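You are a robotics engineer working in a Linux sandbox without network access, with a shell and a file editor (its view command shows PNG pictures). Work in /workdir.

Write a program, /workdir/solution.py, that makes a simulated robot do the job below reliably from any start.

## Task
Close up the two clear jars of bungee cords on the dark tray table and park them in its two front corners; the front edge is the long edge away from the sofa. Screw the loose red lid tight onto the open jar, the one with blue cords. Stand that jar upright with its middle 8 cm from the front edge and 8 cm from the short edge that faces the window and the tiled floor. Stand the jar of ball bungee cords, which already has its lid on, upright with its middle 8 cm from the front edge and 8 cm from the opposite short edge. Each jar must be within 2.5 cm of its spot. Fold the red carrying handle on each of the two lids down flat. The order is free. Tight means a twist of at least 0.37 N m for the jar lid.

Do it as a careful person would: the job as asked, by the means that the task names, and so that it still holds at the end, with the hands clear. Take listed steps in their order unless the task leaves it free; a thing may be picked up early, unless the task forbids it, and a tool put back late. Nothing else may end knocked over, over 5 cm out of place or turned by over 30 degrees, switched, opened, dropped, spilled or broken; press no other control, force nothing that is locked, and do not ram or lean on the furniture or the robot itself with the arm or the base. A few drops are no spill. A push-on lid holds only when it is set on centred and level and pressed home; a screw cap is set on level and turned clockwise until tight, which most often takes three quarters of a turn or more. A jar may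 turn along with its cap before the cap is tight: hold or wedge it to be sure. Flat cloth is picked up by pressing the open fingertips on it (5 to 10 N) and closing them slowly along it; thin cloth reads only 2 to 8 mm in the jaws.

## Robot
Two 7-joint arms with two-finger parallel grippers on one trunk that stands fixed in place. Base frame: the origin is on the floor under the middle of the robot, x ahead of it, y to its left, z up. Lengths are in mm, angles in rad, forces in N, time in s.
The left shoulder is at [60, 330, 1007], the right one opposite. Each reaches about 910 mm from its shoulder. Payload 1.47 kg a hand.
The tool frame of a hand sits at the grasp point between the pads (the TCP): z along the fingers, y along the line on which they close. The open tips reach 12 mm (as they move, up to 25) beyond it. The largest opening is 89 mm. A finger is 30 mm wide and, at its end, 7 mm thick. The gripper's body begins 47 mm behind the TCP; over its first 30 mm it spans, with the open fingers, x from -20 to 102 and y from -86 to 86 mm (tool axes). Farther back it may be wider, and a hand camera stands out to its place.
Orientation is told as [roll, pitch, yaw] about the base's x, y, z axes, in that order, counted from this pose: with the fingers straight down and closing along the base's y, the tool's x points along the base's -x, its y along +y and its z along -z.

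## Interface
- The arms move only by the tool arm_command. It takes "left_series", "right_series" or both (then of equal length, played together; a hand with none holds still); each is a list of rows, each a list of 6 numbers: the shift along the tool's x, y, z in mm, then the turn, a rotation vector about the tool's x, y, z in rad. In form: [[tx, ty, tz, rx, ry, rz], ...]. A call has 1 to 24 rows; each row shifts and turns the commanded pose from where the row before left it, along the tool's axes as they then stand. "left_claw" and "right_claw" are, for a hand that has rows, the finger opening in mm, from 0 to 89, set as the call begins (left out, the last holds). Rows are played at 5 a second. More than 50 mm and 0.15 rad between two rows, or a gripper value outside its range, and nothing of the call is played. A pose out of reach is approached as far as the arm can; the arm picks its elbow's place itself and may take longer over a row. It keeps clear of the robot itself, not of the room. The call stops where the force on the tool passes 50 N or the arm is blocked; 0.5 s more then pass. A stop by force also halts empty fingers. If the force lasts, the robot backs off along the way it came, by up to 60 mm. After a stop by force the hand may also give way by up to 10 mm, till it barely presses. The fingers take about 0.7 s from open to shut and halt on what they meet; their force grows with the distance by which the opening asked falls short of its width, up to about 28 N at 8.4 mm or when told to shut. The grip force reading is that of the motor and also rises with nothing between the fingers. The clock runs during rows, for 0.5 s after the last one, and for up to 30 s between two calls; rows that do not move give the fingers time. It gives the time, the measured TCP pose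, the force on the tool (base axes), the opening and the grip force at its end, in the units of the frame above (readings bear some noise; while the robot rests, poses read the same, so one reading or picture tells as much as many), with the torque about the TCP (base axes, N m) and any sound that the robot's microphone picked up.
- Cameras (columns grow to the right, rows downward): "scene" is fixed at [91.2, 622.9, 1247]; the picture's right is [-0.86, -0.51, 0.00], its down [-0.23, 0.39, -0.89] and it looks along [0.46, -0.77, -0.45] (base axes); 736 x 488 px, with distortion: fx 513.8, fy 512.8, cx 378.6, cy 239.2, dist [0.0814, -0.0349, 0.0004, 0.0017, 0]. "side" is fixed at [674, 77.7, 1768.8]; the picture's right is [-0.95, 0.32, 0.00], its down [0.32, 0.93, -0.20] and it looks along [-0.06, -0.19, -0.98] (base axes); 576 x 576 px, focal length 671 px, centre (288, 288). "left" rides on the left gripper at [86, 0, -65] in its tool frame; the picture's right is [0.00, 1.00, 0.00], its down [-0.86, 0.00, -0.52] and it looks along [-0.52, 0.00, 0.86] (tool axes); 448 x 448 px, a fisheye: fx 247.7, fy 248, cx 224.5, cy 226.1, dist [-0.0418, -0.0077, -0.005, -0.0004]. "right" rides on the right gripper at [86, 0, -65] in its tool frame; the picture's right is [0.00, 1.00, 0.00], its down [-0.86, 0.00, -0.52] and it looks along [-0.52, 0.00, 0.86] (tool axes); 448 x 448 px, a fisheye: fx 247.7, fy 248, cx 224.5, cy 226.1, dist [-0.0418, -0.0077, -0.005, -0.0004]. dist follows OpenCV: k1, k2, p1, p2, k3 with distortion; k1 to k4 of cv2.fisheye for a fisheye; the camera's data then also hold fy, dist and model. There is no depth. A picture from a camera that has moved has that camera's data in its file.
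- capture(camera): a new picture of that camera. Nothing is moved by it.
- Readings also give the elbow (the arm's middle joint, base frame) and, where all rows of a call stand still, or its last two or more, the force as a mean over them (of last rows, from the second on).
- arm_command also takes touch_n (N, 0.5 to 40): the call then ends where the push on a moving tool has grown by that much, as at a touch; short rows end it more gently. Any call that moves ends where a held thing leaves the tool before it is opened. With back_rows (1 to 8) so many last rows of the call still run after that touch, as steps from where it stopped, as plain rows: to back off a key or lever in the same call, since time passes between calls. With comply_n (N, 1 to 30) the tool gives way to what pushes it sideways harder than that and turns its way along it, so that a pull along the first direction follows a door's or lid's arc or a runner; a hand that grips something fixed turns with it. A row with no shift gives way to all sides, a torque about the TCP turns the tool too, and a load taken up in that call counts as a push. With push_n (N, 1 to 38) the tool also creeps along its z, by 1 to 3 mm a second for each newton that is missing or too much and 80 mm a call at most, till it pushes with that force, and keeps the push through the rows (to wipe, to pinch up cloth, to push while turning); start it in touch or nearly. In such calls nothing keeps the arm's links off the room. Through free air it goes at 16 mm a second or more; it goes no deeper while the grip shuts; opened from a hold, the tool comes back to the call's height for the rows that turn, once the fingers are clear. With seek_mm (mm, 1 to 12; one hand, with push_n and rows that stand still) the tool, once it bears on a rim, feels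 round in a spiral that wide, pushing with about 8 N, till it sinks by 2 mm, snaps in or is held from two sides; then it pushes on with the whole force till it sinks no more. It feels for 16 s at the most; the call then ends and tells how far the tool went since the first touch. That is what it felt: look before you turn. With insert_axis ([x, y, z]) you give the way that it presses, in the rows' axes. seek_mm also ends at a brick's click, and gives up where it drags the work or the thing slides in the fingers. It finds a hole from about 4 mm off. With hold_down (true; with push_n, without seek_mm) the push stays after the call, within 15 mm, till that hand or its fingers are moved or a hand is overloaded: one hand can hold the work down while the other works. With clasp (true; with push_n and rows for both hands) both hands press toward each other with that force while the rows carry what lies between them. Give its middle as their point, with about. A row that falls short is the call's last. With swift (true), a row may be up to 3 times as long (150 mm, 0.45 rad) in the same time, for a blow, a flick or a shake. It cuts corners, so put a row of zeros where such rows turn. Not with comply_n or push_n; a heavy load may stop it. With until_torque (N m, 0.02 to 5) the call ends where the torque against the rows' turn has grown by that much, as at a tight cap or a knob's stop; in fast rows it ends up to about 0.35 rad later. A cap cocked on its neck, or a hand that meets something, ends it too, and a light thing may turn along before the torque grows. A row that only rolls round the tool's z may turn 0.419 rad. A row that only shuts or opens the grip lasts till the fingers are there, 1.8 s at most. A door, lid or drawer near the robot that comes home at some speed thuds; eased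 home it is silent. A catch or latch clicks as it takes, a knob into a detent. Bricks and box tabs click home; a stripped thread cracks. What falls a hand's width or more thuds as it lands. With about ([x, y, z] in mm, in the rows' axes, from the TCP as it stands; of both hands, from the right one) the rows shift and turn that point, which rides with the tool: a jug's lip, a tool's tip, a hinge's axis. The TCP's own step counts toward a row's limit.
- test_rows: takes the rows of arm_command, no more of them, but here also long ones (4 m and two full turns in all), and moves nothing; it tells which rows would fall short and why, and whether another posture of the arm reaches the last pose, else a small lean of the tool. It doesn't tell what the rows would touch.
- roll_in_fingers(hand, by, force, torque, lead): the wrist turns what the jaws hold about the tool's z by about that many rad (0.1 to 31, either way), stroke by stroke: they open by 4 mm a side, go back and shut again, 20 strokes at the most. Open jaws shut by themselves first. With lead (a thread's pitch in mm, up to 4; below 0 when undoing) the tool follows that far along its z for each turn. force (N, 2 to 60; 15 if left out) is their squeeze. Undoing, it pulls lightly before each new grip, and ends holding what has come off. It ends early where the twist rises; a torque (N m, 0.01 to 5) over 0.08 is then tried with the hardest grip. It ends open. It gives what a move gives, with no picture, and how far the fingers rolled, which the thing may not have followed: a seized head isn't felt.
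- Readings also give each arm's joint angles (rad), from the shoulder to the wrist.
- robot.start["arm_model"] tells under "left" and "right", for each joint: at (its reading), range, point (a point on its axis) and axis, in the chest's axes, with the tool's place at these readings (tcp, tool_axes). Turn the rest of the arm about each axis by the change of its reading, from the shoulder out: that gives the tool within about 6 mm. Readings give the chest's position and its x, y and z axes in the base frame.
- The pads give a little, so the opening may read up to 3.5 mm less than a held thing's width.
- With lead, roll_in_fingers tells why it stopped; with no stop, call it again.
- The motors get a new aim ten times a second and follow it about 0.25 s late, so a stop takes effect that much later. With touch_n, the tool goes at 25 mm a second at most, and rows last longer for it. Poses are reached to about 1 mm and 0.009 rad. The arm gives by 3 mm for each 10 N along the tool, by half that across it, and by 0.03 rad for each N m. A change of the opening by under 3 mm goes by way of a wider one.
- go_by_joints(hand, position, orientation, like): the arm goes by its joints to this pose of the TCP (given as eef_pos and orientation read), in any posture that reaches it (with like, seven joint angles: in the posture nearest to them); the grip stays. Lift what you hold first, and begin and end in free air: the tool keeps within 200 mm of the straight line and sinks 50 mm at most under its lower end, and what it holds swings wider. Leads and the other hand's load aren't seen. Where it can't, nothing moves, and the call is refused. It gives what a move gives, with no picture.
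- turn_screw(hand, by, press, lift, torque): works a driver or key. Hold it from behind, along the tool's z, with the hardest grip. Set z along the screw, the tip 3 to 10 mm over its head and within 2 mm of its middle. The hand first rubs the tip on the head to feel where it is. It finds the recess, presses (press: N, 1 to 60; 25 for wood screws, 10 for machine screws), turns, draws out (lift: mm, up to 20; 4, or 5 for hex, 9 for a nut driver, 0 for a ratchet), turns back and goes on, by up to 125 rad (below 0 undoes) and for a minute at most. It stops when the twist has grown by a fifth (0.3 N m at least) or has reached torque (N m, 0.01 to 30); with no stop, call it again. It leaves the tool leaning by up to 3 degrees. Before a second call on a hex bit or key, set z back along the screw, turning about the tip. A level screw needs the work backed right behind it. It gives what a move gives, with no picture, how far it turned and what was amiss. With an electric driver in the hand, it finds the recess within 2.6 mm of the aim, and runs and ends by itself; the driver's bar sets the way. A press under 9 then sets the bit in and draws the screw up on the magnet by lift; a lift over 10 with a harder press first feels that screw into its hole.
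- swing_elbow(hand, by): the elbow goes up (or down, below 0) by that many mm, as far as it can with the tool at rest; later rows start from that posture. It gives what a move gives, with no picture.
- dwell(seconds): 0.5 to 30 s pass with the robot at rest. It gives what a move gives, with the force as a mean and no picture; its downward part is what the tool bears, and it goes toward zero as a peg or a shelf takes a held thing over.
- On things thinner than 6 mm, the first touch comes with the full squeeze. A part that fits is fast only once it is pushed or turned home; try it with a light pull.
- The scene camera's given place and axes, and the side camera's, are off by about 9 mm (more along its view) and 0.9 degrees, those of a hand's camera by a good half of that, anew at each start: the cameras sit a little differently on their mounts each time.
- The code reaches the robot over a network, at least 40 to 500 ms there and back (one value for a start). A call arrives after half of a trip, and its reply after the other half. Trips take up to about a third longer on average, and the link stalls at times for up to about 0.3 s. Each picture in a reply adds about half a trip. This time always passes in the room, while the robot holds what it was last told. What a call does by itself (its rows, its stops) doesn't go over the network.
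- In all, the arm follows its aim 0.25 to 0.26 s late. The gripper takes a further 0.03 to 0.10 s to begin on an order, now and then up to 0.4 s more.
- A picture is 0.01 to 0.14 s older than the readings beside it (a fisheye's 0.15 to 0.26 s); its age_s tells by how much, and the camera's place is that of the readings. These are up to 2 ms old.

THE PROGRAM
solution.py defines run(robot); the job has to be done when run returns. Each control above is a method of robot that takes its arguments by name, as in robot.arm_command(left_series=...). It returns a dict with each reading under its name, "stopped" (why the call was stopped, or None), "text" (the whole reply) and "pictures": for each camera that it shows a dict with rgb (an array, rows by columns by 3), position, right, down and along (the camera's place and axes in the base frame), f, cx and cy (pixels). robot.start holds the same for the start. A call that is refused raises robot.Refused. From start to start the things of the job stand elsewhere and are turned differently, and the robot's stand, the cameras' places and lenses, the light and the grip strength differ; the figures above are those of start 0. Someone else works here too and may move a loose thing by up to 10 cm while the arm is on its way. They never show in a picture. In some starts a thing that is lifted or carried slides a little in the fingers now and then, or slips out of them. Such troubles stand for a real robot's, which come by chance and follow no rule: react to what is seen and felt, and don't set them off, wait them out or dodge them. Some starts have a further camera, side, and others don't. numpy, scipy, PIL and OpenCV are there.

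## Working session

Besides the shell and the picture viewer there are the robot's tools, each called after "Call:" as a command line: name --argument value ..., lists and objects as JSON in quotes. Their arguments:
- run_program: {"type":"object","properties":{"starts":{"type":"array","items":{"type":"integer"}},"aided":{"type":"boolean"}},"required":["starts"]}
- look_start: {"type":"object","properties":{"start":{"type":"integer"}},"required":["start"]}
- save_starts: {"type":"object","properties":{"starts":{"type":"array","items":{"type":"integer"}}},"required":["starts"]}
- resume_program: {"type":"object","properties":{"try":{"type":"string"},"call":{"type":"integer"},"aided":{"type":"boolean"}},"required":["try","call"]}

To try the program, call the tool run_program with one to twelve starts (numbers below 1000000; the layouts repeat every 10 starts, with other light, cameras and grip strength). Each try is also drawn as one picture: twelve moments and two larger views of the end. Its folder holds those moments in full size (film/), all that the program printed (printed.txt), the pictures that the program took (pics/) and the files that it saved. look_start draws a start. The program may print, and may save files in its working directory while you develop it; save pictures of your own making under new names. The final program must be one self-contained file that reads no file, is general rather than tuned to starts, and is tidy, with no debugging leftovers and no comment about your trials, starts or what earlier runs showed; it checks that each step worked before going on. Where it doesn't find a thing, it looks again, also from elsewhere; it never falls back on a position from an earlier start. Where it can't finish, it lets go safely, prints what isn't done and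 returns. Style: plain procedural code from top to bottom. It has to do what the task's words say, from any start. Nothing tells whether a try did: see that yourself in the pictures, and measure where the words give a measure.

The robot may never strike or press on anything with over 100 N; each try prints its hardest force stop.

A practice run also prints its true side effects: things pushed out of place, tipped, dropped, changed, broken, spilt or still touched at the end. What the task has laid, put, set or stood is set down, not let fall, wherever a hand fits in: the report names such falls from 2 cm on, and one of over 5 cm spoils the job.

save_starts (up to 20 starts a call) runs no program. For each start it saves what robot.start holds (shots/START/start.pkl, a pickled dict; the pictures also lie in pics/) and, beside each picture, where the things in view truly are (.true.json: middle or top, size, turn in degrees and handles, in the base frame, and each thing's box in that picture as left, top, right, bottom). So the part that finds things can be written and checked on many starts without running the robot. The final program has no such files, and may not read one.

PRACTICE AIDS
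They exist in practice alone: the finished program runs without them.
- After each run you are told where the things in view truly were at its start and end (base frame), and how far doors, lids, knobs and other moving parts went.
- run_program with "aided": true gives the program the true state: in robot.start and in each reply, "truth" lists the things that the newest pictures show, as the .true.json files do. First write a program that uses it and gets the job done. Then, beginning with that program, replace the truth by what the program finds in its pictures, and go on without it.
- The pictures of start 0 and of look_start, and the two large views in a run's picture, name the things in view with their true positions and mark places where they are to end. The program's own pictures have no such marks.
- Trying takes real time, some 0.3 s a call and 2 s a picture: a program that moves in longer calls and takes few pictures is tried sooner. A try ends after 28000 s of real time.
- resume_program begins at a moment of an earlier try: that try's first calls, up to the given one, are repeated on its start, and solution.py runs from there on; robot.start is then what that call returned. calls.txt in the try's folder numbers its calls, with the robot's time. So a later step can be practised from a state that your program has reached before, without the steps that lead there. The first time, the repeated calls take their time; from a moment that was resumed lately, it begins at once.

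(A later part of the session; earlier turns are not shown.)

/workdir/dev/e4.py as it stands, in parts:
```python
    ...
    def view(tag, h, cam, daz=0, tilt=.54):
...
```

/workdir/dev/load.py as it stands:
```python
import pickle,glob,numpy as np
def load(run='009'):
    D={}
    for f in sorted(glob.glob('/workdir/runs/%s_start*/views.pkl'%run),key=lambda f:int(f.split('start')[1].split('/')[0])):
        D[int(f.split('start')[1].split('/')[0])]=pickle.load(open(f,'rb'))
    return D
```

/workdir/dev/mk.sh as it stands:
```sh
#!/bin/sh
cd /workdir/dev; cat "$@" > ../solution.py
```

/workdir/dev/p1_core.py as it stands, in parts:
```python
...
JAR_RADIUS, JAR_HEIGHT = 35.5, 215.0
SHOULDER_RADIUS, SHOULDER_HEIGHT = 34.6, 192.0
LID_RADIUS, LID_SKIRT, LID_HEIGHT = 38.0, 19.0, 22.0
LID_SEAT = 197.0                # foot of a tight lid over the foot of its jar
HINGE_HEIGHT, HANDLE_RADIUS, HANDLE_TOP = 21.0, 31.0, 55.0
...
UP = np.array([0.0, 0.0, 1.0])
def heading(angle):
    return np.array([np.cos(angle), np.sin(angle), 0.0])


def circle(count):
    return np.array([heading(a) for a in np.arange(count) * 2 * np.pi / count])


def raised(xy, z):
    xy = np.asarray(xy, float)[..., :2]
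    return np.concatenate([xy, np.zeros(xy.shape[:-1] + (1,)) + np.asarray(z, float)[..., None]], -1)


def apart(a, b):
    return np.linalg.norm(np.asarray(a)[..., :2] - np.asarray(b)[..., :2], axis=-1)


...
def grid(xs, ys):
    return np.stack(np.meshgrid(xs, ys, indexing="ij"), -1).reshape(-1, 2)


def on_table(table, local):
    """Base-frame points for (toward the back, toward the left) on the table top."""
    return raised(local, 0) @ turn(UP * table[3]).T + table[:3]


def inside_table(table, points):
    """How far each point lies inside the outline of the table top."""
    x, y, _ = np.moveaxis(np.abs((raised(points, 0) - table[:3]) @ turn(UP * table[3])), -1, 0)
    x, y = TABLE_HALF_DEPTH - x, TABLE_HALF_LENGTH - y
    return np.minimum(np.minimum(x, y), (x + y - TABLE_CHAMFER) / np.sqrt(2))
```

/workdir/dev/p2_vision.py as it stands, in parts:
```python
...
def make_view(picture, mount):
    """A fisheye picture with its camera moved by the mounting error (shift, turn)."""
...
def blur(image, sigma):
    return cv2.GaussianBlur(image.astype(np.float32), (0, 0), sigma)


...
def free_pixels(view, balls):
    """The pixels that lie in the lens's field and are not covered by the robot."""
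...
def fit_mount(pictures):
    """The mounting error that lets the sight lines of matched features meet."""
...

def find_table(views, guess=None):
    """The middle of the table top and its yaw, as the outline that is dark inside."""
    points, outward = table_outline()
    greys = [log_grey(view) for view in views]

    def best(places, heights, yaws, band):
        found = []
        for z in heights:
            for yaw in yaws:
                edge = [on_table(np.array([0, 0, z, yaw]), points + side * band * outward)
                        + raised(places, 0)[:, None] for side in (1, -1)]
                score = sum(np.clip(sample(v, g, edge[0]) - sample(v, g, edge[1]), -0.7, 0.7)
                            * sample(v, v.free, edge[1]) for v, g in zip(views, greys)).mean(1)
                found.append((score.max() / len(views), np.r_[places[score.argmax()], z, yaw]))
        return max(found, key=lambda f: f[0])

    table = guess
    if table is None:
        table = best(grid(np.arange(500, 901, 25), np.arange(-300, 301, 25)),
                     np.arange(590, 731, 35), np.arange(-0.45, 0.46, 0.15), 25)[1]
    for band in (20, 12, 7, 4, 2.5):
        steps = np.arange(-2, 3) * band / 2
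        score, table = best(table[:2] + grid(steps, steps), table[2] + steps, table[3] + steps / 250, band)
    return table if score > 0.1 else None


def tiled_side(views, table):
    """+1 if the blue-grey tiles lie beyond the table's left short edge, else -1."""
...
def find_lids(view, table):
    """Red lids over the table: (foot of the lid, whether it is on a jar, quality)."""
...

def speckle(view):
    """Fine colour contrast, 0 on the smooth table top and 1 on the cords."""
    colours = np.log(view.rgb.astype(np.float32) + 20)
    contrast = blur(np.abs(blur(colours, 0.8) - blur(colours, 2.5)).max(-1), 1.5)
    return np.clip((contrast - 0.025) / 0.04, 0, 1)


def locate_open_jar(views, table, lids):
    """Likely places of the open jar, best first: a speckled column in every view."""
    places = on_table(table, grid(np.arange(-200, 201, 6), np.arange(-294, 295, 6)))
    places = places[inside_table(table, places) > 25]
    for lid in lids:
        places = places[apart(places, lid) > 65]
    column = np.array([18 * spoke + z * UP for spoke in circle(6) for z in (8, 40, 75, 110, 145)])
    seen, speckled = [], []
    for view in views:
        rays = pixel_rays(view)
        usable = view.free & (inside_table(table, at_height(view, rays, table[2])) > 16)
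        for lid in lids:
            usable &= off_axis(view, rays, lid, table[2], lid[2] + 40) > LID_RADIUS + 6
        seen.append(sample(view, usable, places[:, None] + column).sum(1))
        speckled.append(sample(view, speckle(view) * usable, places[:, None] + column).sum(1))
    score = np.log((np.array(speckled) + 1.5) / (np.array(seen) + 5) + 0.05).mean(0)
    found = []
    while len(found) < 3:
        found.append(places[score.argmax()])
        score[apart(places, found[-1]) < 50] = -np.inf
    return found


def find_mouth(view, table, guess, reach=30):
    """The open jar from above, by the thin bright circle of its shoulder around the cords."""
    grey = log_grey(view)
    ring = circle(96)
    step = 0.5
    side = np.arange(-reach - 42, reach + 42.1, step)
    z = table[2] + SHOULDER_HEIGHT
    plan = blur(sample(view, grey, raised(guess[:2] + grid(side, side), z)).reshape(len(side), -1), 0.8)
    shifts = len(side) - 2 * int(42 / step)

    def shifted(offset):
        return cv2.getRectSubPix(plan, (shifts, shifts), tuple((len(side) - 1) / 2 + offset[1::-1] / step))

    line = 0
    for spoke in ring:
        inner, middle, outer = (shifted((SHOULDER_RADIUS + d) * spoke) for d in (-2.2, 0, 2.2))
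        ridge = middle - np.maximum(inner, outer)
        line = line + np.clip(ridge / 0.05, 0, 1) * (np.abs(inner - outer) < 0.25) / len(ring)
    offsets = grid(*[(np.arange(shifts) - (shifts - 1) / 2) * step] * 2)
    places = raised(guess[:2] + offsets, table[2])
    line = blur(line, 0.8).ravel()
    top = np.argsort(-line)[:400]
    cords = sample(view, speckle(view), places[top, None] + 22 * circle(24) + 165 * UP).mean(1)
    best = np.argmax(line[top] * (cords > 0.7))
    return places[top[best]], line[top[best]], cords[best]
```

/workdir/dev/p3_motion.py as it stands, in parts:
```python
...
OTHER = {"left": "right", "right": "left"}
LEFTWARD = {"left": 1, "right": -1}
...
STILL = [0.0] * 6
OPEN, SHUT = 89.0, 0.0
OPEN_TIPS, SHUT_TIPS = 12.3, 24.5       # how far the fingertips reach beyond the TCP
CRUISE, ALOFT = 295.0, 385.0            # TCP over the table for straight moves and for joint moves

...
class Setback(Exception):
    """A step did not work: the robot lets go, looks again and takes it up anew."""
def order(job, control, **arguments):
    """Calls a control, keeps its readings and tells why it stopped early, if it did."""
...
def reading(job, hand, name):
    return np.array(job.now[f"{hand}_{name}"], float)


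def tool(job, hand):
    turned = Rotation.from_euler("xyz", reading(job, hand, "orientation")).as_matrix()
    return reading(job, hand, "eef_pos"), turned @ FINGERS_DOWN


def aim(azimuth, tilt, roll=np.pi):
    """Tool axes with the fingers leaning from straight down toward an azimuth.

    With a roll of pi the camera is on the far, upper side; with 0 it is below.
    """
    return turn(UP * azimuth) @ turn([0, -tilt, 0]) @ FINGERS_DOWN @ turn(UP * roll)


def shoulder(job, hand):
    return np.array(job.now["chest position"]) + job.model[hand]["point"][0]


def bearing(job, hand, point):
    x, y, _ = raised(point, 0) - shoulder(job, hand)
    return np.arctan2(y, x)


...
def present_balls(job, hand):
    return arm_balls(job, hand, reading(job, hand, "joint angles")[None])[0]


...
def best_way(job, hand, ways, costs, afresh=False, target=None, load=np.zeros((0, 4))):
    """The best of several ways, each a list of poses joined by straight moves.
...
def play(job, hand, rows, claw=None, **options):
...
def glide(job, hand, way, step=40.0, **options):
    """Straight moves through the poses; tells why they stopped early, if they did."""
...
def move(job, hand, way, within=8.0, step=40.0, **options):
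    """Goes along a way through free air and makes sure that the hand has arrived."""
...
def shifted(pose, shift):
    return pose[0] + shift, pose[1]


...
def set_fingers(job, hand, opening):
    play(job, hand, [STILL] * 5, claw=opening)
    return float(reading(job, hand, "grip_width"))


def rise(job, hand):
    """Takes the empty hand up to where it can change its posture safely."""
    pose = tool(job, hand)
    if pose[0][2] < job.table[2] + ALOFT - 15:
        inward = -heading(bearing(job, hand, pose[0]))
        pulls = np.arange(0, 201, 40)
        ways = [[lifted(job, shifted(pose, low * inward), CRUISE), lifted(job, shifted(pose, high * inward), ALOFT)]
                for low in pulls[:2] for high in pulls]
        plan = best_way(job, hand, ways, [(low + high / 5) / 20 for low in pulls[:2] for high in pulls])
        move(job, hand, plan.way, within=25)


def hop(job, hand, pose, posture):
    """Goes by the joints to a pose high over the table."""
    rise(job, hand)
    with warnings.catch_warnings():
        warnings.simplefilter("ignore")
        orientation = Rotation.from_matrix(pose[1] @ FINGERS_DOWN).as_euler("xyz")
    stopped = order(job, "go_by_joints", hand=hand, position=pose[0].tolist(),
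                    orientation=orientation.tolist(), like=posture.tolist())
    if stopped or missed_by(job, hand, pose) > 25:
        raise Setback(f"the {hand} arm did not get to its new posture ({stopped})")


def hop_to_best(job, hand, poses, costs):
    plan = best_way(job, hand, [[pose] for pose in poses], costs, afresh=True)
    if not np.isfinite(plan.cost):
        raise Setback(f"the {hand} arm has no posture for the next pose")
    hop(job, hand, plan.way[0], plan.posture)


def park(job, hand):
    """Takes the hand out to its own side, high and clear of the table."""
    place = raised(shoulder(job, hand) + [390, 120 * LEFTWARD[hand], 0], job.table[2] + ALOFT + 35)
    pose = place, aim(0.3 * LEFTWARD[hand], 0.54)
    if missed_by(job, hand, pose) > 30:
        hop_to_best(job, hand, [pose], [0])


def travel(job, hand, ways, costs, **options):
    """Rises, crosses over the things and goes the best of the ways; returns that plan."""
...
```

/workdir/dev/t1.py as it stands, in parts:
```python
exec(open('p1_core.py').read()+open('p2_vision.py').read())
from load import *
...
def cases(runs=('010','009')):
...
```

```bash
cd /workdir/dev; python3 - <<'E'
s=open('p3_motion.py').read()
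a=s.index('def rise('); b=s.index('def hop(')
s=s[:a]+'''def rise(job, hand):
    """Takes the empty hand up to where it can change its posture safely."""
    balls = present_balls(job, hand)[7:]
    lacking = job.table[2] + ALOFT - (balls[:, 2] - balls[:, 3]).min()
    if lacking > 0:
        pose = tool(job, hand)
        inward = -heading(bearing(job, hand, pose[0]))
        pulls = [(low, high) for low in (0, 30) for high in range(low, 201, 40)]
        ways = [[shifted(pose, low * inward + max(0, lacking - 45) * UP),
                 shifted(pose, high * inward + (lacking + 10) * UP)] for low, high in pulls]
        move(job, hand, best_way(job, hand, ways, [low / 10 + high / 80 for low, high in pulls]).way, within=25)


'''+s[b:]
s=s.replace('''CRUISE, ALOFT = 295.0, 385.0            # TCP over the table for straight moves and for joint moves''','''CRUISE = 295.0                          # TCP over the table when it crosses over the things
ALOFT = 312.0                           # whole gripper over the table for a move by the joints''')
s=s.replace("job.table[2] + ALOFT + 35)","job.table[2] + 420)")
open('p3_motion.py','w').write(s)

s=open('p2_vision.py').read()
s=s.replace('''def find_table(views, guess=None):
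    """The middle of the table top and its yaw, as the outline that is dark inside."""''','''def find_table(views, guess=None, height_known=False):
    """The middle of the table top and its yaw, as the outline that is dark inside."""''')
s=s.replace('''        score, table = best(table[:2] + grid(steps, steps), table[2] + steps, table[3] + steps / 250, band)
''','''        heights = table[2:3] if height_known else table[2] + steps
        score, table = best(table[:2] + grid(steps, steps), heights, table[3] + steps / 250, band)
''')
s=s.replace('''def speckle(view):''','''def gather_lids(views, table):
    """The lids that several views agree on, and by how much they lie above their assumed heights."""
    seen = [(foot, view.at) for view in views for foot, _, _ in find_lids(view, table)]
    lids, slopes, scatter = [], [np.zeros((1, 2))], [np.zeros((1, 2))]
    while seen:
        feet, cameras = (np.array(part) for part in zip(*seen))
        near = np.linalg.norm(feet[:, None] - feet, axis=-1) < 25
        group = near[near.sum(1).argmax()]
        seen = [one for one, used in zip(seen, group) if not used]
        if group.sum() > 1:
            feet, sights = feet[group], cameras[group] - feet[group]
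            slope = sights[:, :2] / sights[:, 2:]
            lids.append(np.median(feet, 0))
            slopes.append(slope - slope.mean(0))
            scatter.append(feet[:, :2] - feet[:, :2].mean(0))
    slopes, scatter = np.vstack(slopes), np.vstack(scatter)
    return lids, -(slopes * scatter).sum() / ((slopes ** 2).sum() + 0.02)


def speckle(view):''')
s=s.replace("column = np.array([18 * spoke + z * UP for spoke in circle(6) for z in (8, 40, 75, 110, 145)])","column = np.array([30 * spoke + z * UP for spoke in circle(8) for z in (8, 40, 75, 110, 145)])")
s=s.replace('''        found.append(places[score.argmax()])
        score[apart(places, found[-1]) < 50] = -np.inf''','''        near = apart(places, places[score.argmax()]) < 50
        found.append(places[near & (score > score.max() - 0.08)].mean(0))
        score[near] = -np.inf''')
a=s.index('    line = 0\n'); b=s.index('    offsets = grid(*')
s=s[:a]+'''    lines = np.zeros((5, shifts, shifts), np.float32)
    for spoke in ring:
        rings = np.array([shifted((SHOULDER_RADIUS + 0.55 * n) * spoke) for n in range(-6, 7)])
        inner, middle, outer = rings[:5], rings[4:9], rings[8:]
        lines += np.clip((middle - np.maximum(inner, outer)) / 0.05, 0, 1) * (np.abs(inner - outer) < 0.25)
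    line = np.max([blur(line / len(ring), 0.8) for line in lines], 0).ravel()
'''+s[b:]
s=s.replace("    line = blur(line, 0.8).ravel()\n","")
open('p2_vision.py','w').write(s)
E
cat > /tmp/d.py <<'E'
exec(open('t1.py').read())
C=list(cases(('010','009')))
for (name,tr,VL),(n2,_,VR) in zip(C[::2],C[1::2]):
    t=time.time()
    t0=find_table([VL[0],VR[0]])
    sv=[v for v in VL[1:]+VR[1:] if v.tag[0]=='s']
    tb=t0.copy(); dd=[]
    for i in range(2):
        lids,dz=gather_lids(sv,tb); tb[2]+=dz; dd.append(tb[2]-660)
    tb=find_table(sv,tb,True)
    c=locate_open_jar(sv,tb,lids)
    ms=[find_mouth(v,tb,c[0],45) for v in VL+VR if v.tag=='blue']
    print(name,(t0-tr.table)[:3],np.array(dd),(tb-tr.table)*[1,1,1,57],[round(min(apart(l,tr.lid),apart(l,tr.ball)),1).item() for l in lids],'jar',(c[0]-tr.blue)[:2],*['%s %.2f'%((p-tr.blue)[:2],a) for p,a,b in ms],'%.1fs'%(time.time()-t))
E
time python3 - < /tmp/d.py
```

```text
010 0 l [-3.8  2.  -4. ] [-2.1 -1.8] [-0.5 -3.  -1.8 -0.2] [1.0, 1.2] jar [ 4.2 -0.2] [-1.3 -0.2] 0.93 [ 0.2 -0.7] 0.95 6.4s
010 5 l [-1.5  4.  -5. ] [-2.1 -2.6] [ 0.5 -2.5 -2.6 -0.1] [1.6, 1.0] jar [3.6 0.8] [-0.9  0.8] 0.90 [ 0.1 -0.2] 0.86 6.8s
010 6 l [-3.8 -2.8  0. ] [-1.1 -1.3] [ 1.  -4.2 -1.3 -0.1] [1.7, 1.6] jar [ 1.4 -0.6] [ 0.9 -1.6] 0.89 [-0.1 -1.1] 0.54 6.3s
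010 12 l [-4.8 -1.5 -0.2] [-1.2 -1.3] [ 0.8 -2.8 -1.3 -0.1] [0.8, 0.9] jar [0.9 0.4] [ 0.9 -0.6] 0.94 [-0.1 -0.6] 0.81 6.5s
010 13 l [-6.  -0.8 -0.5] [-1.9 -2. ] [-2.  -3.2 -2.  -0.1] [1.4, 1.7] jar [-3.6  0.3] [-2.1 -0.7] 0.90 [-0.6 -1.2] 0.86 6.1s
009 0 l [-6.8  0.   4. ] [4.1 4.1] [-1.5 -2.8  4.1 -0.9] [1.4, 1.6] jar [6.  1.3] [ 0.  -1.2] 0.97 [-2.5  0.8] 0.85 4.9s
009 2 l [-4.2  2.5 -5.2] [-1.3 -0.9] [ 0.  -2.5 -0.9 -0. ] [1.0, 0.8] jar [0.5 0.2] [ 0.  -1.3] 0.95 [-0.5 -0.3] 0.89 5.1s
009 4 l [-4.  -3.  -1.2] [0.3 0.4] [ 0.2 -3.   0.4  0.2] [0.6, 1.6] jar [-1.   0.2] [-0.   0.2] 0.91 [ 1.  -1.3] 0.89 4.8s
009 5 l [-3.8  1.8 -5.8] [-2.2 -3.6] [ 1.  -2.2 -3.6 -0.2] [1.6, 1.4] jar [1.2 2.2] [1.2 0.7] 0.92 [0.7 1.2] 0.88 5.2s
009 6 l [-5.5  0.8  1.5] [2.3 2.4] [ 4.5 -1.2  2.4  1.9] [2.1, 2.3] jar [ 6.  -0.7] [-0.5 -1.7] 0.87 [1.  0.3] 0.47 4.9s
009 7 l [-5.2  2.8 -2.2] [-1.  -0.8] [-0.2 -3.5 -0.8 -0.1] [1.1, 1.5] jar [-1.1 -0.7] [-0.1 -0.2] 0.90 [-0.1 -1.7] 0.88 5.2s
009 8 l [-6.8  1.2  2.2] [0.6 2.6] [-1.5 -4.   2.6 -0. ] [1.4, 2.4] jar [-2.6 -0.4] [-2.6 -0.4] 0.90 [-2.1 -0.9] 0.95 5.1s
009 9 l [-8.   0.   2.8] [1.  1.2] [ 0.5 -2.   1.2 -0. ] [1.1, 1.0] jar [1.2 1.5] [-0.3 -1. ] 0.85 [0.7 1.5] 0.90 5.5s
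009 11 l [-4.5  2.  -4.5] [0.4 0.7] [-1.  -4.   0.7 -0.2] [1.5, 1.0] jar [-1.3 -0.5] [-0.8 -1.5] 0.93 [ 0.2 -0.5] 0.91 4.9s
009 16 l [-5.8 -0.2  3.2] [-0.7 -1.1] [ 1.2  4.5 -1.1  0.1] [3.0, 2.1] jar [ 7.5 -1.4] [ 0.  -0.9] 0.88 [ 2.5 -0.9] 0.50 5.0s
real	1m43.837s
user	1m41.287s
sys	0m6.388s
```

```bash
cd /workdir/dev
cat > p4_job.py <<'E'


# ---------------------------------------------------------------- looking

def take_picture(job, hand):
    order(job, "dwell", seconds=0.5)
    picture = job.robot.capture(camera=hand)["pictures"][hand]
    return picture, np.vstack([present_balls(job, hand)[7:], present_balls(job, OTHER[hand])])


def develop(job, hand, shot):
    view = make_view(shot[0], job.mount[hand])
    view.free = free_pixels(view, shot[1])
    return view


def look(job, hand):
    return develop(job, hand, take_picture(job, hand))


def camera_pose(job, hand, place, azimuth, tilt):
    axes = aim(azimuth, tilt)
    return place - axes @ job.camera[hand], axes


def tour(job, hand):
    """Pictures of the table from four sides, unlike enough to calibrate the camera."""
    side = LEFTWARD[hand]
    shots = []
    for back, left, swing, tilt in ((-170, 130, 0, 1.0), (-110, -120, 1.2, 0.8), (-30, 220, -1.2, 0.9), (50, 50, 0, 0.15)):
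        place = on_table(job.table, np.array([back, side * left])) + 465 * UP
        away = bearing(job, hand, place)
        pulls = np.array([0, 40, 80, 130])
        try:
            hop_to_best(job, hand, [camera_pose(job, hand, place - pull * heading(away), away + side * swing, tilt)
                                    for pull in pulls], pulls / 20)
        except Setback:
            continue
        shots.append(take_picture(job, hand))
    park(job, hand)
    return shots


def go_above(job, hand, at):
    """Brings the camera as nearly over a point as the arm reaches, looking straight down."""
    away = bearing(job, hand, at)
    options = [(pull, swing) for pull in (0, 15, 30, 50, 80, 120, 170) for swing in (0, -0.4, 0.4, -0.8, 0.8)]
    place = raised(at, job.table[2] + CRUISE + 105)
    travel(job, hand, [[camera_pose(job, hand, place - pull * heading(away), away + swing, 0.54)] for pull, swing in options],
           [pull / 12 + abs(swing) / 2 for pull, swing in options])


def measure(job, view, thing):
    """Where a view from above shows the thing, at or near its last place; None if not."""
    if thing is job.blue and not thing.closed:
        at, circle_seen, cords_seen = find_mouth(view, job.table, thing.at, 45)
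        return at if circle_seen > 0.42 and cords_seen > 0.7 else None
    others = [jar.at for jar in (job.blue, job.ball) if jar is not thing and jar.closed and jar.at is not None]
    feet = [foot for foot, on_jar, _ in find_lids(view, job.table)
            if on_jar == (thing is not job.lid) and apart(foot, thing.at) < 140
            and all(apart(foot, other) > 40 for other in others)]
    return raised(min(feet, key=lambda foot: apart(foot, thing.at)), job.table[2]) if feet else None


def sight(job, hand, thing):
    """Looks at the thing from right above and notes its place."""
    for _ in range(3):
        go_above(job, hand, thing.at)
        at = measure(job, look(job, hand), thing)
        if at is None:
            raise Setback(f"{thing.name} is not where it was last seen")
        shift, thing.at = apart(at, thing.at), at
        if shift < 20:
            return
    raise Setback(f"{thing.name} is not seen at the same place twice")


def nearer_hand(job, at):
    return min(OTHER, key=lambda hand: apart(at, shoulder(job, hand)))


def survey(job):
    """Finds the table, the lids and the jars anew; the first time it calibrates the cameras too."""
    first = {hand: (job.robot.start["pictures"][hand], job.first_balls) for hand in OTHER}
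    if job.table is None:
        job.table = find_table([develop(job, hand, first[hand]) for hand in OTHER])
        if job.table is None:
            job.table = look_around(job)
    for hand in OTHER:
        park(job, hand)
    shots = {hand: tour(job, hand) for hand in OTHER}
    if job.blue.goal is None:
        job.mount = {hand: fit_mount([shot[0] for shot in [first[hand]] + shots[hand]]) for hand in OTHER}
    views = [develop(job, hand, shot) for hand in OTHER for shot in shots[hand]]
    if job.blue.goal is None:
        table = job.table.copy()
        for _ in range(2):
            table[2] += gather_lids(views, table)[1]
        job.table = find_table(views, table, height_known=True)
        if job.table is None:
            raise Setback("the table is not found")
        tiles = tiled_side(views, job.table)
        job.blue.goal, job.ball.goal = (on_table(job.table, GOAL * [1, side]) for side in (tiles, -tiles))
    lids = gather_lids(views, job.table)[0]
    loose = [raised(lid, job.table[2]) for lid in lids if lid[2] < job.table[2] + 100]
    closed = [raised(lid, job.table[2]) for lid in lids if lid[2] > job.table[2] + 100][:2]
    job.lid.at = loose[0] if loose else None
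    if len(closed) == 2 and job.blue.at is not None and job.ball.at is not None:
        closed.sort(key=lambda at: apart(at, job.ball.at) ** 2 - apart(at, job.blue.at) ** 2)
        job.ball.at, job.blue.at = closed
        job.blue.closed = True
        return
    if not closed or (job.blue.closed and not loose):
        raise Setback("a closed jar is not found")
    job.ball.at = closed[0]
    job.blue.closed = job.blue.tight = False
    for job.blue.at in locate_open_jar(views, job.table, lids):
        hand = nearer_hand(job, job.blue.at)
        try:
            return sight(job, hand, job.blue)
        except Setback:
            park(job, hand)
    job.blue.at = None
    raise Setback("the open jar is not found")


def look_around(job):
    """Seeks the table from high poses of both hands."""
    job.table = np.array([650.0, 0.0, 700.0, 0.0])
    views = [develop(job, hand, shot) for hand in OTHER for shot in tour(job, hand)]
    job.table = find_table(views)
    if job.table is None:
        raise Setback("the table is not found")
    return job.table


# ---------------------------------------------------------------- holding and carrying

GOAL = np.array([-122.0, 215.0])        # from the table's middle, the jar just inside the tray's rim
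GRIP_HEIGHT, GRIP_TILT = 140.0, 1.28
STAND_OFF, LIFT = 105.0, 12.0
SWINGS = (0.3, 0.5, 0.7, 0.9, 1.1, -0.3, -0.55, -0.8)


def side_pose(job, at, azimuth, back=0.0, lift=0.0):
    """The pose of a hand that grips a jar from the side, its camera hanging below."""
    return raised(at, job.table[2] + GRIP_HEIGHT + lift) - (3 + back) * heading(azimuth), aim(azimuth, GRIP_TILT, 0)


def side_azimuths(job, hand, at):
    """Directions to grip from, with their costs: best with the wrist a little outboard."""
    return [(bearing(job, hand, at) - LEFTWARD[hand] * swing, abs(swing - 0.6)) for swing in SWINGS]


def plan_grip(job, hand, jar):
    azimuths, costs = zip(*side_azimuths(job, hand, jar.at))
    ways = [[side_pose(job, jar.at, azimuth, back, lift) for back, lift in ((STAND_OFF, 260), (STAND_OFF, 0), (0, 0))]
            for azimuth in azimuths]
    plan = best_way(job, hand, ways, costs, afresh=True, target=jar)
    plan.azimuth = azimuths[plan.index]
    return plan


def grip_jar(job, jar, wanted):
    """Grips the jar from the side, with the wanted hand if it can; returns the hand."""
    for hand in OTHER:
        park(job, hand)
    plans = {hand: plan_grip(job, hand, jar) for hand in OTHER}
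    hand = min(OTHER, key=lambda hand: plans[hand].cost + (0 if hand == wanted else 6))
    plan, watcher = plans[hand], OTHER[hand]
    if not np.isfinite(plan.cost):
        raise Setback(f"no hand gets at {jar.name}")
    set_fingers(job, hand, OPEN)
    hop(job, hand, plan.way[0], plan.posture)
    move(job, hand, plan.way[1:2], step=30.0)
    go_above(job, watcher, jar.at)
    planned = jar.at
    for back in (60, 25, 0, None):
        view = look(job, watcher)
        at = measure(job, view, jar)
        if at is None and apart(view.at, jar.at) > 45:
            at = jar.at
        if at is None or apart(at, planned) > (25 if back == 60 else 7):
            raise Setback(f"{jar.name} has moved")
        if back == 60:
            move(job, hand, [side_pose(job, at, plan.azimuth, 80)], within=4)
            planned = at
        if back is not None:
            move(job, hand, [side_pose(job, planned, plan.azimuth, back)], within=2, step=10.0)
    jar.at = planned
    close_on(job, hand, jar)
    return hand


def close_on(job, hand, thing):
    job.held[hand] = thing
    width = set_fingers(job, hand, SHUT)
    if not thing.width - 6 < width < thing.width + 2.5:
        raise Setback(f"the fingers read {width:.0f} mm on {thing.name}")


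def check_held(job, hand):
    thing = job.held[hand]
    if reading(job, hand, "grip_width") < thing.width - 8:
        raise Setback(f"{thing.name} slipped out of the {hand} hand")


def load_balls(job, hand, thing):
    """Balls that cover the held thing, in the tool frame."""
    place, axes = tool(job, hand)
    centres = raised(np.tile(thing.at, (4, 1)), job.table[2] + np.linspace(25, thing.height - 30, 4))
    return np.c_[(centres - place) @ axes, [LID_RADIUS] * 4]


def set_down(job, hand, depth):
    """Lowers what the hand holds until it stands."""
    touched = glide(job, hand, [shifted(tool(job, hand), -depth * UP)], step=1.5, touch_n=2.0)
    check_held(job, hand)
    if not touched:
        raise Setback(f"{job.held[hand].name} does not meet the table")


def carry_jar(job, hand, spots, costs):
    """Carries the held jar just over the table to the best spot that it can get to."""
    jar = job.held[hand]
    start = shifted(tool(job, hand), LIFT * UP)
    options = [(spot, azimuth, cost + more) for spot, cost in zip(spots, costs)
               for azimuth, more in side_azimuths(job, hand, spot)]
    ways = [[start, side_pose(job, spot, azimuth, 0, LIFT), side_pose(job, spot, azimuth, STAND_OFF, LIFT)]
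            for spot, azimuth, _ in options]
    plan = best_way(job, hand, ways, [cost for _, _, cost in options], target=jar, load=load_balls(job, hand, jar))
    if not np.isfinite(plan.cost):
        raise Setback(f"there is no clear way for {jar.name}")
    try:
        move(job, hand, plan.way[:1], step=6.0)
        move(job, hand, plan.way[1:2], within=2, step=14.0)
    finally:
        place, axes = tool(job, hand)
        jar.at = raised(place + 3 * axes[:, 2], job.table[2])
    check_held(job, hand)
    set_down(job, hand, LIFT + 10)


def free_spots(job, thing, room):
    """Places well inside the table top that have this much room from the other things."""
    spots = on_table(job.table, grid(np.arange(-140, 141, 35), np.arange(-210, 211, 35)))
    spots = spots[inside_table(job.table, spots) > 60]
    for other in job.things:
        if other is not thing and other.at is not None:
            spots = spots[apart(spots, other.at) > room]
    return spots


def hold_for_work(job, jar, worker):
    """Has one hand hold the jar where the worker hand reaches it from above."""
    holder = OTHER[worker]
    for _ in range(3):
        hand = grip_jar(job, jar, holder)
        park(job, OTHER[hand])
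        spots = free_spots(job, jar, 150)
        reach = apart(spots, shoulder(job, worker))
        costs = (np.maximum(0, reach - 630) / 8 + np.maximum(0, 450 - reach) / 20 + apart(spots, jar.at) / 150
                 + apart(spots, on_table(job.table, np.array([-60, 0]))) / 100)
        best = np.argsort(costs)[:24]
        if not len(best):
            raise Setback(f"there is no room to work on {jar.name}")
        carry_jar(job, hand, spots[best], costs[best])
        if hand == holder and apart(jar.at, shoulder(job, worker)) < 675:
            set_fingers(job, hand, jar.width + 10)
            close_on(job, hand, jar)
            return sight(job, worker, jar)
        let_go(job, hand)
    raise Setback(f"{jar.name} does not get within reach of both hands")


def let_go(job, hand):
    """Stands down what the hand still holds, opens it and takes it clear."""
    thing = job.held[hand]
    place, axes = tool(job, hand)
    sideways = axes[2, 2] > -0.5
    if thing is not None and reading(job, hand, "grip_width") > thing.width - 8:
        if thing is job.lid and not job.blue.closed:
            put_lid_down(job, hand)
        elif sideways and place[2] > job.table[2] + GRIP_HEIGHT + 3:
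            glide(job, hand, [shifted((place, axes), -(LIFT + 15) * UP)], step=1.5, touch_n=2.0)
    job.held[hand] = None
    place, axes = tool(job, hand)
    if thing is not None:
        set_fingers(job, hand, OPEN)
    if sideways and place[2] < job.table[2] + CRUISE:
        near = [jar for jar in (job.blue, job.ball) if jar.at is not None and apart(jar.at, place) < STAND_OFF - 15]
        if near:
            back = STAND_OFF - apart(near[0].at, place)
            move(job, hand, [(place - back * raised(axes[:, 2], 0) + 4 * UP, axes)], step=15.0)
    rise(job, hand)


# ---------------------------------------------------------------- the lid

def lid_ways(job, hand, at, tilts):
    """Ways down onto a lid on the table, and their costs."""
    options = [(tilt, swing) for tilt in tilts for swing in np.arange(-1.6, 1.61, 0.4) if abs(swing * tilt) < 0.3]
    ways = [[(raised(at, job.table[2] + HINGE_HEIGHT + height), aim(bearing(job, hand, at) + swing, tilt))
             for height in (65, 0)] for tilt, swing in options]
    return ways, [abs(swing) / 2 + (4 + 4 * tilt if tilt else 0) for tilt, swing in options]


def grip_lid(job, hand):
    """Closes the fingers on the loose lid from above, leaning them if it lies far out."""
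    lid = job.lid
    set_fingers(job, hand, OPEN)
    for _ in range(3):
        sight(job, hand, lid)
        hover, grip = travel(job, hand, *lid_ways(job, hand, lid.at, (0, 0.2, 0.4, 0.6)), target=lid).way[2:]
        move(job, hand, [hover], within=3, step=30.0)
        at = measure(job, look(job, hand), lid)
        if at is not None and apart(at, lid.at) < 12:
            grip, lid.at = shifted(grip, at - lid.at), at
            move(job, hand, [shifted(grip, 45 * UP)], within=2)
            move(job, hand, [grip], within=2, step=5.0, touch_n=4.0)
            return close_on(job, hand, lid)
        lid.at = lid.at if at is None else at
    raise Setback("the lid is not found at rest")


def put_lid_down(job, hand):
    """Sets the held lid on a free spot that the hand reaches with upright fingers."""
    lid = job.lid
    place, axes = tool(job, hand)
    lid.at = raised(place, job.table[2])
    spots = free_spots(job, lid, 125)
    costs = np.maximum(0, apart(spots, shoulder(job, hand)) - 640) / 8 + apart(spots, place) / 100
    best = np.argsort(costs)[:20]
    low, high = (job.table[2] + height for height in (HINGE_HEIGHT + LIFT, CRUISE))
    ways = [[(raised(place, z), axes), (raised(spot, z), axes), (raised(spot, low), axes)]
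            for z in (max(low, place[2]), high) for spot in spots[best]]
    plan = best_way(job, hand, ways, np.r_[costs[best], costs[best] + 3], target=lid,
                    load=np.array([[0, 0, 0, LID_RADIUS]]))
    if not np.isfinite(plan.cost):
        raise Setback("there is no free spot for the lid")
    move(job, hand, plan.way, step=20.0)
    lid.at = raised(plan.way[-1][0], job.table[2])
    set_down(job, hand, LIFT + 10)
    set_fingers(job, hand, OPEN)
    job.held[hand] = None


def seat_lid(job, hand):
    """Fetches the loose lid and presses it onto the neck of the held jar."""
    for _ in range(3):
        grip_lid(job, hand)
        place, axes = tool(job, hand)
        if axes[2, 2] < -0.995:
            break
        put_lid_down(job, hand)
    else:
        raise Setback("the lid does not get within upright reach")
    on_rim = raised(job.blue.at, place[2] + JAR_HEIGHT)
    swings = np.arange(-1.2, 1.21, 0.4)
    ways = [[(on_rim + height * UP, aim(bearing(job, hand, on_rim) + swing, 0)) for height in (40, 0)] for swing in swings]
    plan = travel(job, hand, ways, np.abs(swings), target=job.blue)
    check_held(job, hand)
    job.lid.at = None
    move(job, hand, [shifted(plan.way[-1], 7 * UP)], within=1.5, step=15.0)
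    check_held(job, hand)
    play(job, hand, [STILL] * 4, push_n=8.0, seek_mm=7.0)
    check_held(job, hand)
    if not 8 < on_rim[2] - tool(job, hand)[0][2] < 22:
        raise Setback("the lid does not sink onto the neck")
    job.blue.closed = True
    job.held[hand] = None
    set_fingers(job, hand, OPEN)
    return place[2] + LID_SEAT


def tighten_lid(job, hand):
    """Turns the seated lid clockwise in strokes, and at last in small steps up to a firm twist."""
    jar = job.blue
    for _ in range(8):
        place = raised(jar.at, job.table[2] + LID_SEAT + HINGE_HEIGHT + 2)
        away = bearing(job, hand, place)
        set_fingers(job, hand, OPEN)
        job.held[hand] = None
        move(job, hand, [(place, aim(away, 0)), (place, aim(away + 1.3, 0))], within=2)
        close_on(job, hand, job.lid)
        play(job, hand, [[0, 0, 0, 0, 0, 0.13]] * 20, push_n=6.0, until_torque=0.25)
        check_held(job, OTHER[hand])
        if job.now["stopped"]:
            for _ in range(16):
                play(job, hand, [[0, 0, 0, 0, 0, 0.04]] + [STILL] * 3)
                if reading(job, hand, "wrist_torque")[2] > TIGHT:
                    jar.tight = True
                    job.held[hand] = None
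                    set_fingers(job, hand, OPEN)
                    return
    raise Setback("the lid does not get tight")


TIGHT = 0.6


# ---------------------------------------------------------------- the handles

def see_handle(job, hand, jar):
    """The way the handle leans and its angle over the lid, from two views close by."""
    hinge = raised(jar.at, job.table[2] + LID_SEAT + HINGE_HEIGHT)
    away = bearing(job, hand, hinge)
    set_fingers(job, hand, OPEN)
    if apart(tool(job, hand)[0], hinge) > 4:
        travel(job, hand, [[(hinge + 45 * UP, aim(away - 0.8, 0))]], [0], target=jar)
        move(job, hand, [(hinge + 45 * UP, aim(away - 0.8, 0))], within=2)
    views = []
    for swing in (-0.8, 0.8):
        move(job, hand, [(hinge + 3 * UP, aim(away + swing, 0))], step=15.0, within=3)
        views.append(look(job, hand))
    move(job, hand, [(hinge + 70 * UP, aim(away + 0.8, 0))])
    return find_handle(views, hinge)


def push_handle(job, hand, jar, toward):
    """Pushes the handle over with the shut fingertips and presses it down; False if it blocks."""
    hinge = raised(jar.at, job.table[2] + LID_SEAT + HINGE_HEIGHT)
    away = bearing(job, hand, hinge)
    axes = aim(away + (toward - away) % np.pi - np.pi / 2, 0)

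    def over(along, height):
        return hinge + along * heading(toward) + (SHUT_TIPS + height) * UP, axes

    set_fingers(job, hand, SHUT)
    move(job, hand, [over(0, 46), over(-28, 46)], within=3)
    move(job, hand, [over(-28, 14)], step=8.0, within=2)
    blocked = glide(job, hand, [over(20, 14)], step=2.0, touch_n=2.0)
    if blocked and (tool(job, hand)[0] - hinge) @ heading(toward) < 5:
        move(job, hand, [over(-26, 14), over(-26, 46)], step=10.0)
        return False
    move(job, hand, [over(20, 22), over(28, 22)], step=6.0, within=3)
    glide(job, hand, [over(28, -5)], step=1.5, touch_n=3.0)
    move(job, hand, [over(28, 46)], step=15.0)
    return True


def fold_handle(job, hand, jar):
    """Folds the handle of the held jar flat; it folds one way only."""
    for _ in range(4):
        toward, angle = see_handle(job, hand, jar)
        if angle < 0.12:
            jar.flat = True
            return
        if not push_handle(job, hand, jar, toward):
            push_handle(job, hand, jar, toward + np.pi)
        check_held(job, OTHER[hand])
    raise Setback(f"the handle of {jar.name} does not lie flat")


# ---------------------------------------------------------------- the job

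def parked(jar):
    return jar.at is not None and jar.goal is not None and apart(jar.at, jar.goal) < 8


def park_jar(job, jar):
    """Carries the jar to its corner, in stages if the way is not clear, and checks its place."""
    for _ in range(4):
        holders = [hand for hand in OTHER if job.held[hand] is jar]
        hand = holders[0] if holders else grip_jar(job, jar, None)
        park(job, OTHER[hand])
        spots = free_spots(job, jar, 110)
        spots = np.vstack([jar.goal, spots[np.argsort(apart(spots, jar.goal))[:40:2]]])
        carry_jar(job, hand, spots, np.where(apart(spots, jar.goal) < 1, 0, 8 + apart(spots, jar.goal) / 40))
        let_go(job, hand)
        park(job, hand)
        sight(job, nearer_hand(job, jar.at), jar)
        if parked(jar):
            return
    raise Setback(f"{jar.name} does not get to its corner")


def finish_jar(job, jar):
    if not (jar.tight and jar.flat):
        if not jar.closed and job.lid.at is None:
            raise Setback("the loose lid is not found")
        worker = nearer_hand(job, jar.at if jar.closed else job.lid.at)
        if jar.closed and not np.isfinite(plan_grip(job, OTHER[worker], jar).cost):
            worker = OTHER[worker]
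        hold_for_work(job, jar, worker)
        if not jar.closed:
            seat_lid(job, worker)
        if not jar.tight:
            tighten_lid(job, worker)
        fold_handle(job, worker, jar)
    if parked(jar):
        for hand in OTHER:
            let_go(job, hand)
    else:
        park_jar(job, jar)


def not_done(job):
    open_steps = [] if job.blue.tight else ["the loose lid is not screwed tight"]
    for jar in (job.blue, job.ball):
        open_steps += [] if jar.flat else [f"the handle of {jar.name} is not folded"]
        open_steps += [] if parked(jar) else [f"{jar.name} is not in its corner"]
    return open_steps


def clear_hands(job):
    """Lets go with both hands, the upper one first, and takes them out of the way."""
    for hand in sorted(OTHER, key=lambda hand: (job.held[hand] is not job.lid, -tool(job, hand)[0][2])):
        for step in (let_go, park):
            try:
                step(job, hand)
            except Setback as setback:
                print(f"While clearing the {hand} hand: {setback}.")


def new_job(robot):
    def thing(name, width, height, closed):
        return SimpleNamespace(name=name, width=width, height=height, closed=closed, tight=closed,
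                               flat=False, at=None, goal=None)

    job = SimpleNamespace(
        robot=robot, now=robot.start, model=robot.start["arm_model"], table=None, camera={},
        mount={hand: np.zeros(6) for hand in OTHER}, held={hand: None for hand in OTHER},
        blue=thing("the jar of blue cords", 2 * JAR_RADIUS, LID_SEAT + HANDLE_TOP, False),
        ball=thing("the jar of ball cords", 2 * JAR_RADIUS, LID_SEAT + HANDLE_TOP, True),
        lid=thing("the loose lid", 2 * LID_RADIUS, HANDLE_TOP, False))
    job.things = [job.blue, job.ball, job.lid]
    job.first_balls = np.vstack([present_balls(job, hand)[7:] for hand in OTHER])
    for hand in OTHER:
        place, axes = tool(job, hand)
        job.camera[hand] = (robot.start["pictures"][hand]["position"] - place) @ axes
    return job


def run(robot):
    job = new_job(robot)
    jars = [job.blue, job.ball]
    for attempt in range(8):
        try:
            survey(job)
            for jar in jars:
                finish_jar(job, jar)
            for jar in jars:
                hand = nearer_hand(job, jar.at)
                sight(job, hand, jar)
                park(job, hand)
        except Setback as setback:
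            print(f"Setback: {setback}.")
            clear_hands(job)
            if attempt >= 2:
                jars.reverse()
            continue
        if not not_done(job):
            break
    clear_hands(job)
    print("Not done: " + "; ".join(not_done(job)) + "." if not_done(job) else "Done.")
E
cat > h.py <<'E'


# ================= dev harness
import pickle, functools, time, os
np.set_printoptions(precision=1, suppress=True, linewidth=200)
H = SimpleNamespace(T={}, log=open("log.txt", "w"), depth=0, views=[], n=0, calls=0, job=None)
def L(*a):
    print("  " * H.depth + " ".join(str(x) for x in a), file=H.log); H.log.flush()
def tr():
    T = H.T; out = []
    for n, k, key in (("blue", "blue-cord bungee jar", "centre"), ("ball", "ball bungee jar", "centre"), ("bh", "blue-cord bungee jar handle", "pivot")):
        if k in T: out.append("%s%s" % (n, np.array(T[k][key], float)))
    return " ".join(out)
class Spy:
    def __init__(s, r): s.r = r; s.start = r.start; s.Refused = r.Refused; s.note(r.start)
    def note(s, rep):
        for t in rep.get("truth") or []: H.T[t["name"]] = t
    def __getattr__(s, name):
        def f(**kw):
            H.calls += 1
            try: rep = getattr(s.r, name)(**kw)
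            except s.r.Refused as e:
                L("#%d" % H.calls, name, "REFUSED", e); raise
            s.note(rep)
            if name == "capture":
                H.n += 1
                L("#%d" % H.calls, "cap", H.n, kw["camera"], tr())
                H.views.append(dict(n=H.n, hand=kw["camera"], pic=rep["pictures"][kw["camera"]], truth=dict(H.T), now={k: v for k, v in H.job.now.items() if k not in ("pictures", "arm_model")}, mount=H.job.mount[kw["camera"]], stack=list(H.stack), table=H.job.table))
            elif name != "dwell":
                h = kw.get("hand") or ("left" if "left_series" in kw else "right")
                o = {k: v for k, v in kw.items() if k not in ("left_series", "right_series", "position", "orientation", "like", "hand")}
                snd = [l for l in rep["text"].split("\n") if "sound" in l.lower() or "hear" in l.lower()]
                L("#%d" % H.calls, "t%.0f" % rep["time"], name[:3], h[0], len(kw.get(h + "_series", [])), o or "", rep[h + "_eef_pos"], "F", rep[h + "_wrist_force"], "Tz", rep[h + "_wrist_torque"][2], "w", rep[h + "_grip_width"], "q", np.array(rep[h + "_joint angles"]), rep["stopped"] or "", *snd)
            return rep
        return f
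H.stack = []
def traced(fn):
    @functools.wraps(fn)
    def g(*a, **k):
        L(">", fn.__name__, *[getattr(x, "name", x) for x in a[1:] if isinstance(x, (str, float)) or hasattr(x, "name")])
        H.depth += 1; H.stack.append(fn.__name__)
        try:
            r = fn(*a, **k)
            if fn.__name__ in ("measure", "see_handle", "push_handle", "find_mouth", "lid_in_hand"): L("=", r)
            if fn.__name__ == "survey": L("table", a[0].table, [t.at for t in a[0].things], tr())
            return r
        except Setback as e:
            L("!!", e); raise
        finally:
            H.depth -= 1; H.stack.pop()
    return g
for _n in "survey sight measure find_mouth grip_jar carry_jar hold_for_work let_go grip_lid put_lid_down seat_lid tighten_lid see_handle push_handle fold_handle park_jar clear_hands lid_in_hand".split():
    if _n in globals(): globals()[_n] = traced(globals()[_n])
if "find_handle" not in globals():
    def find_handle(views, hinge):
        t = min((t for n, t in H.T.items() if "handle" in n), key=lambda t: apart(np.array(t["pivot"]), hinge))
        L(t)
        f = np.cross(UP, t["axis"]); H.k = getattr(H, "k", 0) + 1
        return np.arctan2(f[1], f[0]) + (np.pi if H.k == 1 else 0), 1.57 if H.k % 2 else 0
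_run, _new = run, new_job
def new_job(robot):
    H.job = _new(robot); return H.job
def run(robot):
    t = time.process_time()
    try: _run(Spy(robot))
    finally:
        pickle.dump(H.views, open("views.pkl", "wb"))
        print("calls", H.calls, "pics", H.n, "t %.0f" % H.job.now["time"], "cpu %.0f" % (time.process_time() - t))
E
sed -i 's/for attempt in range(8):/for attempt in range(2):/' p4_job.py
./mk.sh p1_core.py p2_vision.py p3_motion.py p4_job.py h.py; python3 -m pyflakes ../solution.py 2>&1 | head; python3 -c "import ast;ast.parse(open('../solution.py').read())"
```

```text
python3.13: No module named pyflakes
```

Call:
run_program --starts '[7]' --aided true

```text
start 7: the program ran to its end; ended at 306 s after 163 calls; force stops 0; side effects: none; picture: runs/011_start7/film.png
truly, at the start (base frame, mm): blue-cord bungee jar middle [724.0, 30.0, 767.0], turned -90.0 degrees; tray table top [657.0, 0.0, 660.0], turned -90.0 degrees; blue-cord bungee jar handle middle [686.0, 150.0, 702.0], turned to 90.0 degrees (shut 0.0, open 100.0); ball bungee jar middle [754.0, -150.0, 767.0], turned -90.0 degrees; ball bungee jar handle middle [754.0, -151.0, 899.0], turned to 90.0 degrees (shut 0.0, open 100.0)
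truly, at the end (base frame, mm): blue-cord bungee jar middle [588.0, -6.0, 767.0], turned -74.0 degrees; tray table top [657.0, 0.0, 660.0], turned -90.0 degrees; blue-cord bungee jar handle middle [657.0, 169.0, 702.0], turned to 90.0 degrees (shut 0.0, open 100.0); ball bungee jar middle [754.0, -150.0, 767.0], turned -90.0 degrees; ball bungee jar handle middle [754.0, -151.0, 899.0], turned to 90.0 degrees (shut 0.0, open 100.0)
truly, parts that move: blue-cord bungee jar handle turns from 0 (shut) to 100 (open) degrees: 90 at the start, 90 to 90 on the way, 90 at the end; ball bungee jar handle turns from 0 (shut) to 100 (open) degrees: 90 at the start, 90 to 90 on the way, 90 at the end
Setback: the left hand finds no clear way.
Setback: the left hand finds no clear way.
Not done: the loose lid is not screwed tight; the handle of the jar of blue cords is not folded; the jar of blue cords is not in its corner; the handle of the jar of ball cords is not folded; the jar of ball cords is not in its corner.
calls 163 pics 32 t 306 cpu 31
```

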